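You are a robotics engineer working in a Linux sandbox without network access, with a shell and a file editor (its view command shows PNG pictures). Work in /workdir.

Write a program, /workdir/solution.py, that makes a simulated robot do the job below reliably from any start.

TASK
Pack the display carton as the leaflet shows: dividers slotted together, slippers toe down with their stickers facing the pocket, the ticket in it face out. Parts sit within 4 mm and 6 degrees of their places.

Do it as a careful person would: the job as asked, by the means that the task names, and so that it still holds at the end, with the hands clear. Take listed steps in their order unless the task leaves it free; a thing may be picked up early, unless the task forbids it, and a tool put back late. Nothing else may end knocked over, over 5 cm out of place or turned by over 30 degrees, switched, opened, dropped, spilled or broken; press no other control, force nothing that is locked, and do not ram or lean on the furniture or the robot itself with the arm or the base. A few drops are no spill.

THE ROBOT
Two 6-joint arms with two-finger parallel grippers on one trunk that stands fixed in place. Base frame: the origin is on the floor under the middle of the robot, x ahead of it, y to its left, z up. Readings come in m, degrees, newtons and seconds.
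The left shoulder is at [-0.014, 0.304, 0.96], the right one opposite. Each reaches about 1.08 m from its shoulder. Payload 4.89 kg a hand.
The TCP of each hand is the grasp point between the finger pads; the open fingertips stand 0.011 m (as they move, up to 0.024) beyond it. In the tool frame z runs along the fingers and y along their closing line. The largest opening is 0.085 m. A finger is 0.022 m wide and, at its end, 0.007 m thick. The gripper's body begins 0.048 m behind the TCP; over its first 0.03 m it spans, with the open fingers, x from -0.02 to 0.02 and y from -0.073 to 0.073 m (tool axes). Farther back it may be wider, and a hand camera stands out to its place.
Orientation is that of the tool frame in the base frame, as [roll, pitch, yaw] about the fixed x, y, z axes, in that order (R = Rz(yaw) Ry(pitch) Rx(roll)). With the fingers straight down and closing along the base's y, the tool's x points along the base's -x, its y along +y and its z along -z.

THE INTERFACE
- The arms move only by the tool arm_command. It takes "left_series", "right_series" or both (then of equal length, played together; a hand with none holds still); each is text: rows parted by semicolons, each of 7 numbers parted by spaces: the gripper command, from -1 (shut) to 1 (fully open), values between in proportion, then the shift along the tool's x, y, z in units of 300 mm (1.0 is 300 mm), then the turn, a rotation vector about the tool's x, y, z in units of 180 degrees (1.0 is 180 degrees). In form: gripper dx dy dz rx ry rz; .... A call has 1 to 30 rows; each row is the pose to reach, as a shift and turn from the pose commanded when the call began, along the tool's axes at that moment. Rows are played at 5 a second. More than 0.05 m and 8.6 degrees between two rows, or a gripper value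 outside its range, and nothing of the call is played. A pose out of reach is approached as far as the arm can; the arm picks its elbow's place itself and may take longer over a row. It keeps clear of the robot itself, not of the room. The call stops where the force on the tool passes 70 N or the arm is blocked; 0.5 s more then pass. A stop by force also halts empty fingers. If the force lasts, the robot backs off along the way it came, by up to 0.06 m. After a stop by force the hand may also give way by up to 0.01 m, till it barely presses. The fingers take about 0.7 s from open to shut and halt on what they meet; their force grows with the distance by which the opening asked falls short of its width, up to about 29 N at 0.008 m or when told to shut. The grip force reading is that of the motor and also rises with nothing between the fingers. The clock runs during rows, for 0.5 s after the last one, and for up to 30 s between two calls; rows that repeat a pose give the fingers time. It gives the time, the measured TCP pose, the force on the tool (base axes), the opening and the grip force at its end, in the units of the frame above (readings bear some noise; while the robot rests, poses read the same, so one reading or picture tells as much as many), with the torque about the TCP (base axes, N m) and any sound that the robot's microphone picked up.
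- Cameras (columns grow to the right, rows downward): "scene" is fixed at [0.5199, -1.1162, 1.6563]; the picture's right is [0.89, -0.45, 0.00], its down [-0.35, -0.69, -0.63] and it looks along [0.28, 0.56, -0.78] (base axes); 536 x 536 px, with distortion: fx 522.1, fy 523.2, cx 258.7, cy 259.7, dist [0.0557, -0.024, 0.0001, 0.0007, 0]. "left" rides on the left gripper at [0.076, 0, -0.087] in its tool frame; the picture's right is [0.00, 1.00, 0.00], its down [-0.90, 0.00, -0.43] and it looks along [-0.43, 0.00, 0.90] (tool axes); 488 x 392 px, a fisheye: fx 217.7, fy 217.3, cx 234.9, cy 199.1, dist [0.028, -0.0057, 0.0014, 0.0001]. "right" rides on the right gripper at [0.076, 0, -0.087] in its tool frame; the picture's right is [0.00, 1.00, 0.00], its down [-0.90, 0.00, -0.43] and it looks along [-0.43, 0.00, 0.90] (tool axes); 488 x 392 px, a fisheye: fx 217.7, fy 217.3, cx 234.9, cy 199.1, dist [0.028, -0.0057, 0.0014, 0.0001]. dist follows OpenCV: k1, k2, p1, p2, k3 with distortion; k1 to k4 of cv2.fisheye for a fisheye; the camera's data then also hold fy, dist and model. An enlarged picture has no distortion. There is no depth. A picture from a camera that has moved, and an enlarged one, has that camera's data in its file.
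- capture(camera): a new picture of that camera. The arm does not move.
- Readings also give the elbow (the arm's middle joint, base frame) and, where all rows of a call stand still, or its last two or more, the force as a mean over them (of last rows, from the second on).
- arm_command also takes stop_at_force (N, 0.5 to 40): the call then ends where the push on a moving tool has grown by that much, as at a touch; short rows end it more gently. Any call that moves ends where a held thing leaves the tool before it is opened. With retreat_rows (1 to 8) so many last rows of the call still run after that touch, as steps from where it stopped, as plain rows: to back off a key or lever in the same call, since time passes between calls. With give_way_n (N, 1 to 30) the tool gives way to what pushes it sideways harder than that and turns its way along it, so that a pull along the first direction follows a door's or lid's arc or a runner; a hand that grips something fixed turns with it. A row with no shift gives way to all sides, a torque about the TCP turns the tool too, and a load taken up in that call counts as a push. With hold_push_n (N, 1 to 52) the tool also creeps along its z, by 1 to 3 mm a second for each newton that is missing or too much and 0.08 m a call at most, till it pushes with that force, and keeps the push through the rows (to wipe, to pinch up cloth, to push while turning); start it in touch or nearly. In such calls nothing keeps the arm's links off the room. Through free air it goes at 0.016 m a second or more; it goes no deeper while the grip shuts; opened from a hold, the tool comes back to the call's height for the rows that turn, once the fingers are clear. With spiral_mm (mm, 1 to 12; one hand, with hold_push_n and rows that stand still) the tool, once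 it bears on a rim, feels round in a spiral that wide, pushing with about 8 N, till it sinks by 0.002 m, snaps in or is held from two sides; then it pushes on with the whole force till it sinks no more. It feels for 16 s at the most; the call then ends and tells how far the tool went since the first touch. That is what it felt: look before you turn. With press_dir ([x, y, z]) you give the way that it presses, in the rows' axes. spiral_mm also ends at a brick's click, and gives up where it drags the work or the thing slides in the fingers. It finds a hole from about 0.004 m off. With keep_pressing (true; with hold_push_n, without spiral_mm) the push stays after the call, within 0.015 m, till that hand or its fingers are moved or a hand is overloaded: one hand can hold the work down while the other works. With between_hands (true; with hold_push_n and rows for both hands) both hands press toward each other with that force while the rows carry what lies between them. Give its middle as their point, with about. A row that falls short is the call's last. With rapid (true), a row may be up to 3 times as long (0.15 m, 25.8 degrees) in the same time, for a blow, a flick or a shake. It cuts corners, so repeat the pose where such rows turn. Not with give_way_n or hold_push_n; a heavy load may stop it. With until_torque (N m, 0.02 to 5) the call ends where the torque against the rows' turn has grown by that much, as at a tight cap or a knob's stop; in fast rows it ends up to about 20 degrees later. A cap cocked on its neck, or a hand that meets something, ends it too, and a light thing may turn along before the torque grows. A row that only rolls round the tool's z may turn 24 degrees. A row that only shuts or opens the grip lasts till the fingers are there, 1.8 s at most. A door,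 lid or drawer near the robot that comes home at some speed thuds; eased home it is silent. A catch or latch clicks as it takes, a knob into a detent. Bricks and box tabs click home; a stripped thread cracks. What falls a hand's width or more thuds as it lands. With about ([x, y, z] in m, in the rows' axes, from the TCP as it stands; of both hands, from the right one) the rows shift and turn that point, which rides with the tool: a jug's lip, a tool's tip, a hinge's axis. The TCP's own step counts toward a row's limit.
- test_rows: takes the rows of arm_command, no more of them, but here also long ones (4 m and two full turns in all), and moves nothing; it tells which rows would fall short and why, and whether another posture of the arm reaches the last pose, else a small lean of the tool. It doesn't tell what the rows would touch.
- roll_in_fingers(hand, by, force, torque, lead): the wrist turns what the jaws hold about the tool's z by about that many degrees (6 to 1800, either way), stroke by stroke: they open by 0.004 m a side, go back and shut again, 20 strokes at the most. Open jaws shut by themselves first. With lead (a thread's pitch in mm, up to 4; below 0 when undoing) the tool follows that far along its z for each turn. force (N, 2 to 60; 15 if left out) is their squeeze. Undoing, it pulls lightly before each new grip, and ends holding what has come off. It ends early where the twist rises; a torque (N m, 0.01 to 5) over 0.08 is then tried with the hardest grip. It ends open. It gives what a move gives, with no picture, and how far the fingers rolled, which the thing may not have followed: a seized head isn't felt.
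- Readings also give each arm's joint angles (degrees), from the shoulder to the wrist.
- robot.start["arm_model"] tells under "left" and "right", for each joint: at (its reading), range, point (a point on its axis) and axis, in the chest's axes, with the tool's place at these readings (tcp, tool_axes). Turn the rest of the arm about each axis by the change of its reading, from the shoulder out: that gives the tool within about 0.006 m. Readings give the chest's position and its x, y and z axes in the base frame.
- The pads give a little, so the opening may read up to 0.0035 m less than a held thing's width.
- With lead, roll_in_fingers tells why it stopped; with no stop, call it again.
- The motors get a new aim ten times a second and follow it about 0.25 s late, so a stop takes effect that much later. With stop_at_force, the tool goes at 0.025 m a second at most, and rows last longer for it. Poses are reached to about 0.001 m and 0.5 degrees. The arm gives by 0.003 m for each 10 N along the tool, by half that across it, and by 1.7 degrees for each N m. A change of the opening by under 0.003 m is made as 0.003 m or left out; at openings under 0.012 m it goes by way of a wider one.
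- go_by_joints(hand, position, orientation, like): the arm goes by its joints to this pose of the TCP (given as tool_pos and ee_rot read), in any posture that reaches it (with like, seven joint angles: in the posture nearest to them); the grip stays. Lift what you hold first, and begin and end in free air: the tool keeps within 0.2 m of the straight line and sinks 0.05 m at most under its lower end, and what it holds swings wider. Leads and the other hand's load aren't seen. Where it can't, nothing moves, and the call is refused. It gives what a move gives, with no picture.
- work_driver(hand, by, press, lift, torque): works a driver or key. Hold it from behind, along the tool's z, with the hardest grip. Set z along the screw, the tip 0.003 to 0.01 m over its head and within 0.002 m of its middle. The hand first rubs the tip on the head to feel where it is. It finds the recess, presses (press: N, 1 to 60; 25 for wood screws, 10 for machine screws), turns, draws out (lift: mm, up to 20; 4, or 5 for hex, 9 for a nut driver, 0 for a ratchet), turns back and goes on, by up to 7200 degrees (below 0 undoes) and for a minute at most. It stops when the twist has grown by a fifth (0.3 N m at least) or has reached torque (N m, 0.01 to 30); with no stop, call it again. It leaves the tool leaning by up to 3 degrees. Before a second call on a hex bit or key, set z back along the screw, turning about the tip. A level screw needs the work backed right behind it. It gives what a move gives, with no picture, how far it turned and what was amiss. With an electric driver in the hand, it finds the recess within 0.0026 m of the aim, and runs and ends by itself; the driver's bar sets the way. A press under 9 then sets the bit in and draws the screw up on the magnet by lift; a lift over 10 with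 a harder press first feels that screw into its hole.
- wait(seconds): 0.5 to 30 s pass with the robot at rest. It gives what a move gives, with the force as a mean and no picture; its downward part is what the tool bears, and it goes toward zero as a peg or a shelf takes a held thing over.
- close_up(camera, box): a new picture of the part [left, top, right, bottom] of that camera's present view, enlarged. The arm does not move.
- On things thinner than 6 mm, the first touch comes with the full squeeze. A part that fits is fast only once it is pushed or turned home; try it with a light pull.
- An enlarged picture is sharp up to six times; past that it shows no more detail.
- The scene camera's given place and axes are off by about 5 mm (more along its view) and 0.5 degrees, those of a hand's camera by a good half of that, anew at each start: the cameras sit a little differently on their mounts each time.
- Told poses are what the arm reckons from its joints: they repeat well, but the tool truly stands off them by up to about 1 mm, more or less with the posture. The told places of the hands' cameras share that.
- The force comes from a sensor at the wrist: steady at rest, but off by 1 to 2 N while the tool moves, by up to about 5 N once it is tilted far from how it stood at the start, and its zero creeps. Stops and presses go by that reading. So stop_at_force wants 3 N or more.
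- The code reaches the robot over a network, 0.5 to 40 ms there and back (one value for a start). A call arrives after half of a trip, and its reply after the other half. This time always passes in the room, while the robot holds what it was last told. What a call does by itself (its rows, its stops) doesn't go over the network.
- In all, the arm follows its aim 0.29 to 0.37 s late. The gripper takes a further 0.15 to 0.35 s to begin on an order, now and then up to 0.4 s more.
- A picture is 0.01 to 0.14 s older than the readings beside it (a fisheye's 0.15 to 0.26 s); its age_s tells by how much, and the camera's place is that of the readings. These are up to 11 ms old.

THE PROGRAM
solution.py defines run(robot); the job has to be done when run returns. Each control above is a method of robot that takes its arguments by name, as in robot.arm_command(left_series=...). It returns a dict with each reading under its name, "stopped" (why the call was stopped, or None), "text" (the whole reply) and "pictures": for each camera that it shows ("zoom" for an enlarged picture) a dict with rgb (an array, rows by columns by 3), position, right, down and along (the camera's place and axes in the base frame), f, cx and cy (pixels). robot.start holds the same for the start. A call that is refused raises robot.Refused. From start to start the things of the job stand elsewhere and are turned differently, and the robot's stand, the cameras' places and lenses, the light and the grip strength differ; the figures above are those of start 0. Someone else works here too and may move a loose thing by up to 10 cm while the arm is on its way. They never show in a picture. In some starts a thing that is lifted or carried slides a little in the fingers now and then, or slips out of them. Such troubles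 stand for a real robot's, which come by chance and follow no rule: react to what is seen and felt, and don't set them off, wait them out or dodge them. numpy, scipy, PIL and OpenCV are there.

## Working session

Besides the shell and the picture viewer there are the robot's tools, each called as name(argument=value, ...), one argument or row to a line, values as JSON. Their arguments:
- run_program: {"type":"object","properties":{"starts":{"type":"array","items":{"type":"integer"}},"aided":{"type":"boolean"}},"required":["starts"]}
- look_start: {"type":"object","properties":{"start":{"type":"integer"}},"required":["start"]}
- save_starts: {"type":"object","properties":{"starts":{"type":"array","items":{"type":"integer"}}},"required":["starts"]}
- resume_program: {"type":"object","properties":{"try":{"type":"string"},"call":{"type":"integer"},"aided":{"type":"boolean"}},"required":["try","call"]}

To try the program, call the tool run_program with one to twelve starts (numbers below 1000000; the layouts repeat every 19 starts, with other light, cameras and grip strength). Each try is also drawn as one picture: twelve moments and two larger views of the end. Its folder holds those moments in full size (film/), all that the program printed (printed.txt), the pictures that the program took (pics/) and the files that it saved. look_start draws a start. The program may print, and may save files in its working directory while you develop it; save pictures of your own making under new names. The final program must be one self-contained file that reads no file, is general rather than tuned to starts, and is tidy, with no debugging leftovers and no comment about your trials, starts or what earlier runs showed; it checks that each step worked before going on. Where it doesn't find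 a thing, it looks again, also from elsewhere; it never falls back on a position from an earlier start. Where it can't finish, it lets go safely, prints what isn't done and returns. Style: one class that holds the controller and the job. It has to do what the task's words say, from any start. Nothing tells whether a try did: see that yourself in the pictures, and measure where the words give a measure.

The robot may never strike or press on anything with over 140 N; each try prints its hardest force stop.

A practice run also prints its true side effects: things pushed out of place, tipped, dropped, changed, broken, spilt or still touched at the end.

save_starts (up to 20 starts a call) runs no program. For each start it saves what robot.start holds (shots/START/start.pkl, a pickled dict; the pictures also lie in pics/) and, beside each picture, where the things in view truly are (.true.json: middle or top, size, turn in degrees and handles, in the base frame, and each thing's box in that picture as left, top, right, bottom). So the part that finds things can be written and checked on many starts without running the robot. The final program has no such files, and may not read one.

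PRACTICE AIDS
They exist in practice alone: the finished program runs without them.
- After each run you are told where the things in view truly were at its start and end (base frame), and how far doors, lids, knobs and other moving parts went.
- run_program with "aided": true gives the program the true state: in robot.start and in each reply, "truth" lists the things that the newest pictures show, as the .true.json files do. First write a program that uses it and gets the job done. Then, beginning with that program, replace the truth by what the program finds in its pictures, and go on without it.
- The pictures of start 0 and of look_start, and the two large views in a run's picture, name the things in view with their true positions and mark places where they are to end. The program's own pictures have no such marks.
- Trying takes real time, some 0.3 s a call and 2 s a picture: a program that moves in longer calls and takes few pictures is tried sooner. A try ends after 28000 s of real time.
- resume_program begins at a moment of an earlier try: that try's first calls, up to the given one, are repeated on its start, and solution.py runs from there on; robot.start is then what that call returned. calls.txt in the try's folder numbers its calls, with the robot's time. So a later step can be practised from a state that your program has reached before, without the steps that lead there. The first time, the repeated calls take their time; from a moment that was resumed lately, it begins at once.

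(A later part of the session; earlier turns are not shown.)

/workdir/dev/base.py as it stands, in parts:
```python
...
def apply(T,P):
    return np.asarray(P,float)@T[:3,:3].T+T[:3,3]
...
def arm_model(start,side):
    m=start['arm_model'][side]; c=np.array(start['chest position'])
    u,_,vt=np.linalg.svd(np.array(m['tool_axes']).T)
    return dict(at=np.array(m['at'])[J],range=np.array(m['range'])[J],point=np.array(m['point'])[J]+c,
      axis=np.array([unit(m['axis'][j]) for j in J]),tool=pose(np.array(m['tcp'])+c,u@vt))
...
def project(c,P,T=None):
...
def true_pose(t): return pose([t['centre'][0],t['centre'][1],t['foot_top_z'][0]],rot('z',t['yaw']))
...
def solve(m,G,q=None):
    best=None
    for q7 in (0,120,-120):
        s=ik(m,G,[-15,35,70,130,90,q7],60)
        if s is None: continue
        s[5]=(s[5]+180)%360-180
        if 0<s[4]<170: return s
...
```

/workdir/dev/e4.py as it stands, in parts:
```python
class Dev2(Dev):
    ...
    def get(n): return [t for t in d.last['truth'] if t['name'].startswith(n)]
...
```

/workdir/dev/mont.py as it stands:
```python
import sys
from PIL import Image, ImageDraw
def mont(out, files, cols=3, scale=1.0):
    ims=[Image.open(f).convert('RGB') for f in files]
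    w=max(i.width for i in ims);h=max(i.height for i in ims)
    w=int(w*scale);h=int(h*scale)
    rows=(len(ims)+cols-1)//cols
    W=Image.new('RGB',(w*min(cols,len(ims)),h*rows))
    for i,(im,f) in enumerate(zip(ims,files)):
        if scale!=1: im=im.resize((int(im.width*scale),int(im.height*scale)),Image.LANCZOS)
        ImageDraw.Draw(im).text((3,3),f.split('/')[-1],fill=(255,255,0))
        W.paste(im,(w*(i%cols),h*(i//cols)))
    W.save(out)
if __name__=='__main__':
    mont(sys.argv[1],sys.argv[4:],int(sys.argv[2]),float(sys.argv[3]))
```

```bash
cd /workdir
cat > dev/t2.py <<'EOF'
from base import *
import json,collections
np.set_printoptions(precision=2,suppress=True,linewidth=170)
S=collections.defaultdict(list)
for s in range(19):
    st=pickle.load(open(f'../shots/{s}/start.pkl','rb'))
    th={t['name']:t for t in json.load(open(f'../shots/{s}/pics/000_scene.true.json'))['things']}
    for cam in ('scene','right'):
        c=st['pictures'][cam]
        def col(P):
            uv=np.round(project(c,P)).astype(int); uv=np.clip(uv,0,np.array(c['rgb'].shape[1::-1])-1)
            return np.median(c['rgb'][uv[:,1],uv[:,0]],axis=0)
        L=true_pose(th['long divider'])
        S[cam,'table'].append(col(apply(L,[[x,-0.125,-0.008] for x in np.linspace(-.3,.3,20)])))
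        S[cam,'ticket'].append(col(apply(true_pose(th['size ticket']),[[x,0,0.025] for x in np.linspace(-.03,.03,20)])))
        for n in ('right yellow','left pink','right blue','left blue','left green'):
            S[cam,n].append(col(apply(true_pose(th[n+' toddler slipper']),[[x,y,0.045] for x in (-.005,0,.005) for y in (0.015,0.02,0.025)])))
for k,v in S.items():
    v=np.array(v,np.float32); h=cv2.cvtColor(v[None]/255,cv2.COLOR_RGB2HSV)[0]; h=h[h[:,2]>0.3]
    print(k,len(h),'H',np.percentile(h[:,0],[0,15,50,85,100]).round(),'S',np.percentile(h[:,1],[0,15,50,85,100]),'V',np.percentile(h[:,2],[0,15,50,85,100]))
EOF
cd dev && python3 t2.py; python3 mont.py a.png 4 1 ../shots/{3,4,9,12,14,17,7,1}/pics/000_right.png
```

```text
('scene', 'table') 19 H [186. 201. 206. 208. 209.] S [0.16 0.2  0.24 0.26 0.29] V [0.4  0.47 0.52 0.59 0.63]
('scene', 'ticket') 19 H [12. 22. 32. 34. 37.] S [0.06 0.1  0.21 0.43 0.5 ] V [0.45 0.54 0.77 0.9  0.96]
('scene', 'right yellow') 19 H [ 49.  53.  57.  58. 100.] S [0.08 0.34 0.46 0.5  0.55] V [0.46 0.89 0.96 1.   1.  ]
('scene', 'left pink') 17 H [  2. 348. 350. 352. 356.] S [0.21 0.27 0.32 0.35 0.37] V [0.8  0.91 0.95 0.99 1.  ]
('scene', 'right blue') 19 H [193. 201. 205. 208. 209.] S [0.22 0.34 0.38 0.43 0.52] V [0.4  0.65 0.84 0.97 0.99]
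('scene', 'left blue') 18 H [197. 203. 205. 206. 207.] S [0.33 0.37 0.4  0.45 0.48] V [0.52 0.77 0.89 0.94 0.99]
('scene', 'left green') 18 H [ 90.  97. 103. 111. 182.] S [0.02 0.22 0.32 0.36 0.39] V [0.33 0.61 0.86 0.94 0.96]
('right', 'table') 19 H [  0. 200. 205. 207. 209.] S [0.09 0.18 0.22 0.25 0.28] V [0.55 0.65 0.72 0.86 0.9 ]
('right', 'ticket') 19 H [ 0. 28. 41. 60. 98.] S [0.   0.01 0.05 0.13 0.18] V [0.72 0.86 0.95 1.   1.  ]
('right', 'right yellow') 17 H [ 0.  0. 58. 60. 72.] S [0.   0.   0.12 0.25 0.32] V [0.32 0.75 1.   1.   1.  ]
('right', 'left pink') 19 H [  0.   0. 308. 339. 346.] S [0.   0.   0.04 0.14 0.19] V [0.8  0.96 1.   1.   1.  ]
('right', 'right blue') 16 H [  0.  31. 182. 192. 195.] S [0.   0.02 0.2  0.29 0.3 ] V [0.31 0.79 0.99 1.   1.  ]
('right', 'left blue') 11 H [ 21. 180. 185. 195. 202.] S [0.01 0.07 0.2  0.3  0.35] V [0.39 0.68 1.   1.   1.  ]
('right', 'left green') 19 H [  0.  58.  91. 100. 111.] S [0.   0.04 0.14 0.25 0.27] V [0.78 0.97 1.   1.   1.  ]
```

View /workdir/dev/a.png

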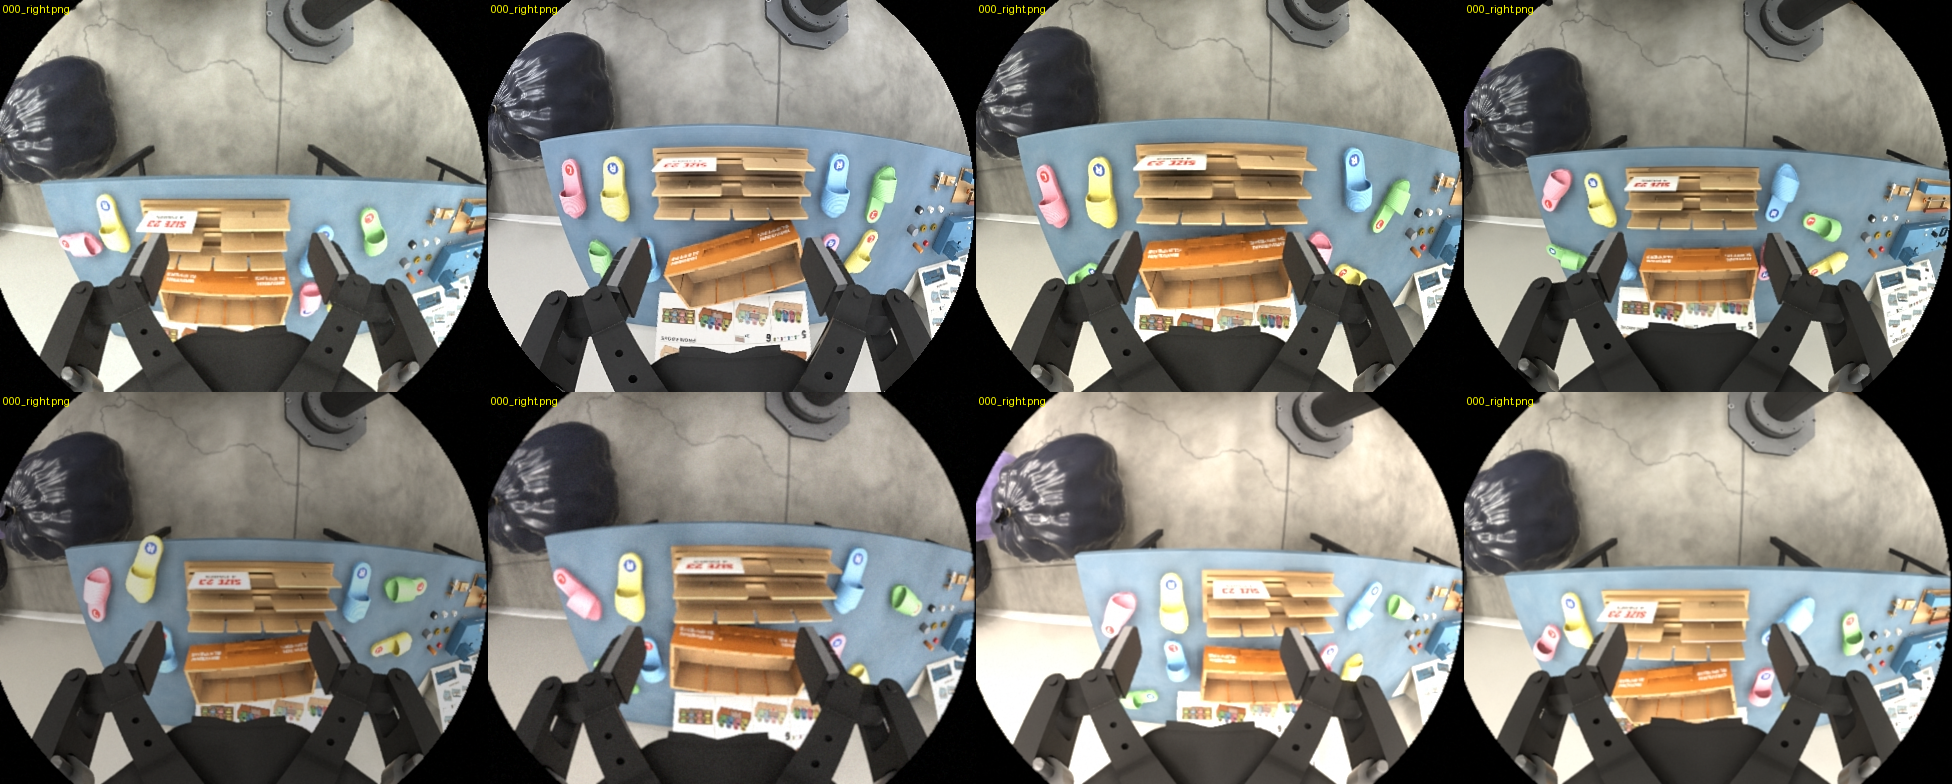

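```bash
cd /workdir && mkdir -p src && cat > src/p1_geo.py <<'EOF'
# ---------------------------------------------------------------- geometry

def unit(v):
    v = np.asarray(v, float)
    return v / (np.linalg.norm(v, axis=-1, keepdims=True) + 1e-12)


def turn(axes, degrees):
    return Rotation.from_euler(axes, degrees, degrees=True).as_matrix()


def from_vector(v):
    return cv2.Rodrigues(np.array(v, float))[0]


def to_vector(R):
    return Rotation.from_matrix(R).as_rotvec()


def pose(p=(0, 0, 0), R=np.eye(3)):
    T = np.eye(4)
    T[:3, :3], T[:3, 3] = R, p
    return T


def inverse(T):
    return pose(-T[:3, :3].T @ T[:3, 3], T[:3, :3].T)


def apply(T, points):
    return np.asarray(points, float) @ T[:3, :3].T + T[:3, 3]


def raised(T, height):
    return pose((0, 0, height)) @ T


def backed(tool, distance):
    return tool @ pose((0, 0, -distance))


def nudge(x):
    """The pose for a shift (m) and a rotation vector (degrees)."""
    return pose(x[:3], from_vector(np.radians(x[3:6])))


def blend(A, B, share):
    swing = from_vector(share * to_vector(A[:3, :3].T @ B[:3, :3]))
    return pose(A[:3, 3] + share * (B[:3, 3] - A[:3, 3]), A[:3, :3] @ swing)


def apart(A, B):
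    """Distance (m) and angle (degrees) between two poses."""
    cosine = (np.sum(A[:3, :3] * B[:3, :3]) - 1) / 2
    return np.linalg.norm(A[:3, 3] - B[:3, 3]), np.degrees(np.arccos(np.clip(cosine, -1, 1)))


def heading(v):
    return np.degrees(np.arctan2(v[1], v[0]))


def corners(low, high):
    return np.array(list(itertools.product(*zip(low, high))), float)

EOF
cat > src/p3_vision.py <<'EOF'
# ---------------------------------------------------------------- pictures

def project(picture, points):
    seen = apply(inverse(picture["pose"]), points)
    return seen[..., :2] / np.maximum(seen[..., 2:], 1e-3) * picture["f"] + picture["centre"]


def on_plane(picture, pixels, height):
    """Where the pixels' rays meet a level plane."""
    flat = (np.asarray(pixels, float) - picture["centre"]) / picture["f"]
    rays = np.concatenate([flat, np.ones_like(flat[..., :1])], -1) @ picture["pose"][:3, :3].T
    eye = picture["pose"][:3, 3]
    return eye + rays * (height - eye[2]) / np.minimum(rays[..., 2:], -1e-3)


def sample(image, pixels):
    grid = np.clip(np.asarray(pixels, np.float32), -9, 9999)
    if grid.ndim == 2:
        return sample(image, grid[None])[0]
    return cv2.remap(image, grid, None, cv2.INTER_LINEAR)


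def ramp(x, zero, one):
    return np.clip((x - zero) / (one - zero), 0, 1)


def colour_map(picture, colour):
    """For each pixel, how well (0 to 1) it fits one of the named colours."""
    maps = picture.setdefault("maps", {})
    if colour not in maps:
        smooth = cv2.GaussianBlur(picture["rgb"], (0, 0), 0.7)
        hue, saturation, value = cv2.split(cv2.cvtColor(smooth, cv2.COLOR_RGB2HSV))
        middle, span, least = COLOURS[colour]
        off = np.abs((hue - middle + 180) % 360 - 180)
        fit = ramp(off, span + 3, span - 3) * ramp(saturation, least - 0.05, least + 0.05)
        maps[colour] = (fit * ramp(value, 0.12, 0.2)).astype(np.float32)
    return maps[colour]


def in_view(picture, pixels, border=4):
    size = np.array(picture["rgb"].shape[1::-1])
    return np.all((pixels > border) & (pixels < size - 1 - border), axis=-1)


def depth_inside(hull, pixels):
    """How far the pixels lie inside a convex polygon; below 0 is outside."""
    along = unit(np.roll(hull, -1, 0) - hull)
    outward = np.c_[along[:, 1], -along[:, 0]]
    return np.min(np.sum(outward * hull, 1) - pixels @ outward.T, axis=1)


def hull_order(pixels):
    return cv2.convexHull(pixels.astype(np.float32), returnPoints=False).ravel()


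def silhouette(solids, T, picture):
    """Points (thing's frame) and outward picture normals on the outline of convex solids."""
    flats = [project(picture, apply(T, solid)) for solid in solids]
    orders = [hull_order(flat) for flat in flats]
    hulls = [flat[order] for flat, order in zip(flats, orders)]
    points, normals = [], []
    for solid, order, hull in zip(solids, orders, hulls):
        sides = np.roll(hull, -1, 0) - hull
        ends = np.r_[0, np.cumsum(np.linalg.norm(sides, axis=1))]
        where = np.interp(np.linspace(0, ends[-1], 70, endpoint=False), ends, np.arange(len(ends)))
        side, share = where.astype(int), (where % 1)[:, None]
        pixels = hull[side] + share * sides[side]
        outward = unit(np.c_[sides[side, 1], -sides[side, 0]])
        free = np.all([depth_inside(other, pixels + outward) < 0 for other in hulls], axis=0)
        ring = solid[order]
        points.append((ring[side] + share * (np.roll(ring, -1, 0) - ring)[side])[free])
        normals.append(outward[free])
    return np.vstack(points), np.vstack(normals)


def face_edges(rims, T, picture):
    """Points (thing's frame) and outward picture normals on the rims of the faces in view."""
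    points, along, outward, facing = rims.transpose(1, 0, 2)
    pixels = project(picture, apply(T, points))
    tangent = unit(project(picture, apply(T, points + 1e-4 * along)) - pixels)
    normals = np.c_[tangent[:, 1], -tangent[:, 0]]
    away = project(picture, apply(T, points + 1e-4 * outward)) - pixels
    normals *= np.sign(np.sum(normals * away, 1))[:, None]
    sight = unit(apply(inverse(T), picture["pose"][:3, 3]) - points)
    shown = np.sum(sight * facing, 1) > 0.08
    return points[shown], normals[shown]


def hidden(eye, points, boxes):
    """Which of the points lie behind one of the boxes (pose, low, high)."""
    behind = np.zeros(len(points), bool)
    for T, low, high in boxes:
        start = apply(inverse(T), eye)
        way = apply(inverse(T), points) - start + 1e-12
        a, b = (low - start) / way, (high - start) / way
        enter, leave = np.minimum(a, b).max(1), np.maximum(a, b).min(1)
        behind |= (enter < leave) & (leave > 0) & (enter < 0.98)
    return behind


def visible_edges(model, T, picture, screens=()):
    if "rims" in model:
        points, normals = face_edges(model["rims"], T, picture)
    else:
        points, normals = silhouette(model["solids"], T, picture)
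    pixels = project(picture, apply(T, points))
    shown = in_view(picture, pixels) & ~hidden(picture["pose"][:3, 3], apply(T, points),
                                              [*picture["hand"], *screens])
    return points[shown], normals[shown], pixels[shown]


def match_edges(model, T, picture, reach, screens=()):
    """Looks across each visible edge of the model, up to reach (m), for that edge in the picture.

    Gives the model's points, their normals, the pixels found, the size of a pixel and a weight."""
    points, normals, pixels = visible_edges(model, T, picture, screens)
    if not len(points):
        return points, normals, pixels, np.zeros(0), np.zeros(0)
    grain = apply(inverse(picture["pose"]) @ T, points)[:, 2] / picture["f"]
    limit = np.clip(reach / grain, 2.5, 60)[:, None]
    steps = np.arange(-int(limit.max()) - 4, int(limit.max()) + 5)
    lines = pixels[:, None] + steps[None, :, None] * normals[:, None]
    sideways = normals[:, None, ::-1] * (1.2, -1.2)
    colours = sum(sample(picture["rgb"], lines + k * sideways) for k in (-1, 0, 1)) / 3
    slope = np.linalg.norm(ndimage.gaussian_filter1d(colours, 0.8, axis=1, order=1), axis=2)
    peaks = (slope >= ndimage.maximum_filter1d(slope, 3, axis=1)) & in_view(picture, lines, 3)
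    strength = peaks * np.sqrt(ramp(slope, 0.008, 0.15))
    if "colour" in model:
        member = sample(colour_map(picture, model["colour"]), lines)
        strength *= ramp(ndimage.correlate1d(member, [0.3, 0.4, 0.3, 0, -0.3, -0.4, -0.3], axis=1), 0.1, 0.5)
    score = strength * np.exp(-(steps / limit) ** 2) * (np.abs(steps) <= limit)
    rows, best = np.arange(len(points)), np.clip(score.argmax(1), 1, len(steps) - 2)
    before, at, after = (slope[rows, best + k] for k in (-1, 0, 1))
    offset = steps[best] + np.clip((after - before) / (2 * (2 * at - before - after) + 1e-9), -0.5, 0.5)
    weight = ramp(strength[rows, best], 0.1, 0.4) * (score[rows, best] > 0)
    return points, normals, pixels + offset[:, None] * normals, grain, weight


def fit(model, T, pictures, spread, reach=0.005, screens=(), camera_spread=np.zeros(6)):
    """Refines a pose, and a common correction of the cameras, on the edges in the pictures.

    spread tells how far (m, degrees; the thing's own axes) the pose may be off. Gives the pose,
    the share of the visible edges that were found where they belong, and the correction."""
    scale = np.r_[spread, camera_spread]
    free = np.flatnonzero(scale)

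    def unpack(x):
        full = np.zeros(12)
        full[free] = x * scale[free]
        return T @ nudge(full[:6]), nudge(full[6:])

    def match(x, radius):
        thing, camera = unpack(x)
        return [match_edges(model, thing, {**p, "pose": p["pose"] @ camera}, radius, screens) for p in pictures]

    def misses(x, matches):
        thing, camera = unpack(x)
        return np.concatenate([
            np.sum(normals * (project({**p, "pose": p["pose"] @ camera}, apply(thing, points)) - found), 1)
            / np.hypot(0.5, model["tolerance"] / grain)
            for p, (points, normals, found, grain, _) in zip(pictures, matches)])

    x = np.zeros(len(free))
    for radius in np.geomspace(reach, min(reach, 0.0012), 5):
        matches = match(x, radius)
        trust, grain = (np.concatenate([m[k] for m in matches]) for k in (4, 3))
        softness = np.maximum(0.3 * radius / np.hypot(0.5 * grain, model["tolerance"]), 1)
        for _ in range(3):
            miss = misses(x, matches)
            slopes = np.array([misses(x + 1e-3 * step, matches) - miss for step in np.eye(len(x))]) / 1e-3
            weight = 0.3 * trust / (1 + (miss / softness) ** 2)
            x -= np.linalg.solve((slopes * weight) @ slopes.T + np.eye(len(x)), slopes @ (weight * miss) + x)
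    agreed = np.sum((trust > 0.2) & (np.abs(misses(x, matches)) < 2.2))
    thing, camera = unpack(x)
    return thing, agreed / max(len(trust), 25), camera

EOF
cat > src/p0_head.py <<'EOF'
import itertools

import cv2
import numpy as np
from scipy import ndimage
from scipy.spatial.transform import Rotation

EOF
cat > dev/tools.py <<'EOF'
import pickle,json,glob,sys,os
np.set_printoptions(precision=2,suppress=True,linewidth=170)
def mk(c,corr=np.eye(4)):
    u,_,vt=np.linalg.svd(np.array([c['right'],c['down'],c['along']]).T)
    return dict(rgb=c['rgb'].astype(np.float32)/255,f=c['f'],centre=np.array([c['cx'],c['cy']]),pose=pose(c['position'],u@vt)@corr,hand=[],maps={},tag=c.get('tag'),truth=c.get('truth'),tool=c.get('tool'))
def draw(pic,items,scale=2,reach=None):
    im=cv2.resize((pic['rgb']*255).astype(np.uint8),None,fx=scale,fy=scale,interpolation=cv2.INTER_CUBIC)
    for model,T in items:
        if isinstance(model,dict): px=visible_edges(model,T,pic)[2]
        else: px=project(pic,apply(T,model))
        ok=np.ones(len(px),bool)
        if reach and len(px):
            m=match_edges(model,T,pic,reach); ok=(m[4]>0.2)&(np.linalg.norm(m[2]-px,axis=1)<2.2*np.hypot(0.5,model['tolerance']/m[3]))
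        for p,o in zip(px,ok): cv2.circle(im,tuple(np.round(((np.clip(p,-50,2000)+0.5)*scale-0.5)*16).astype(int).tolist()),16,(0,255,0) if o else (255,0,255),-1,cv2.LINE_AA,4)
    return im
def sheet(ims,cols,out='/workdir/dev/a.png',labels=None):
    h=max(i.shape[0] for i in ims);w=max(i.shape[1] for i in ims)
    W=np.zeros((h*((len(ims)+cols-1)//cols),w*min(cols,len(ims)),3),np.uint8)
    for k,i in enumerate(ims):
        if i.dtype!=np.uint8: i=(np.clip(i,0,1)*255).astype(np.uint8)
        if i.ndim==2: i=np.dstack([i]*3)
        W[h*(k//cols):h*(k//cols)+i.shape[0],w*(k%cols):w*(k%cols)+i.shape[1]]=i
        if labels: cv2.putText(W,str(labels[k]),(w*(k%cols)+4,h*(k//cols)+14),0,0.5,(255,255,0),1,cv2.LINE_AA)
    cv2.imwrite(out,W[...,::-1])
EOF
cat > dev/t3.py <<'EOF'
for f in ('../src/p0_head.py','../src/p1_geo.py','../src/p3_vision.py','tools.py'): exec(open(f).read())
COLOURS={'orange':(22,14,0.58)}
def rim(polygon,spacing=0.005):
    polygon=np.asarray(polygon,float); sides=np.roll(polygon,-1,0)-polygon
    facing=unit(np.cross(polygon,sides).sum(0)); rows=[]
    for a,s in zip(polygon,sides):
        n=max(1,round(np.linalg.norm(s)/spacing))
        rows+=[[a+s*(k+0.5)/n,unit(s),np.cross(unit(s),facing),facing] for k in range(n)]
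    return np.array(rows)
def carton(L=0.1435,W=0.0635,H=0.085,t=0.003):
    sq=np.array([[-1,-1],[1,-1],[1,1],[-1,1]])
    top=np.c_[sq*(L,W),[H]*4]; bot=top*(1,1,0)
    inner=rim(np.c_[sq*(L-t,W-t),[H]*4]); inner[:,2]*=-1
    return dict(rims=np.vstack([rim(top),inner]+[rim([bot[i-1],bot[i],top[i],top[i-1]]) for i in range(4)]),colour='orange',tolerance=0.0002)
L=pickle.load(open('../runs/004_start2/log.pkl','rb'))
P=[mk(c) for c in L[:4]]
C0=pose([0.909,-0.4494,0.74],turn('z',-90))
if __name__=='__main__':
    for zs in (0.0,0.01):
        C,q,cam=fit(carton(),C0,P,[.01,.01,zs,0,0,3],0.006,camera_spread=[.003]*3+[.3]*3)
        print(C[:3,3]*1000,heading(C[:3,0]),q,cam[:3,3]*1000,np.degrees(to_vector(cam[:3,:3])))
        if zs==0: pickle.dump((C,cam),open('cal2.pkl','wb'))
    C,cam=pickle.load(open('cal2.pkl','rb'))
    P=[mk(c,cam) for c in L]
    for p in P[:4]+P[-1:]:
        D,q,_=fit(carton(),C,[p],[.01,.01,0.01,0,0,3],0.003); print((D[:3,3]-C[:3,3])*1000,heading(D[:3,0]),q)
    sheet([draw(p,[(carton(),C)],2,0.001)[100:800] for p in (P[0],P[1])]+[cv2.resize(colour_map(p,'orange'),None,fx=2,fy=2)[100:800] for p in (P[0],P[1])],2)
EOF
cd dev && time python3 t3.py
```

```text
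[ 909.79 -448.64  740.  ] -90.28343371718123 0.3840381991814461 [-0.74 -1.37 -0.18] [0.05 0.18 0.12]
[ 909.72 -448.65  740.53] -90.28617010793556 0.3824130879345603 [-0.74 -1.34 -0.67] [-0.01  0.18  0.12]
[-0.09 -0.05 -0.21] -90.33736765335904 0.3156779661016949
[ 0.12 -0.04  0.24] -90.22847154300436 0.407514450867052
[-0.02  0.09  0.34] -90.27047317512695 0.3765432098765432
[-0.01  0.    0.06] -90.22100707932617 0.4876543209876543
[ 0.02 -0.21 -0.05] -90.02545852496617 0.49382716049382713
real	0m1.499s
user	0m1.327s
sys	0m0.200s
```

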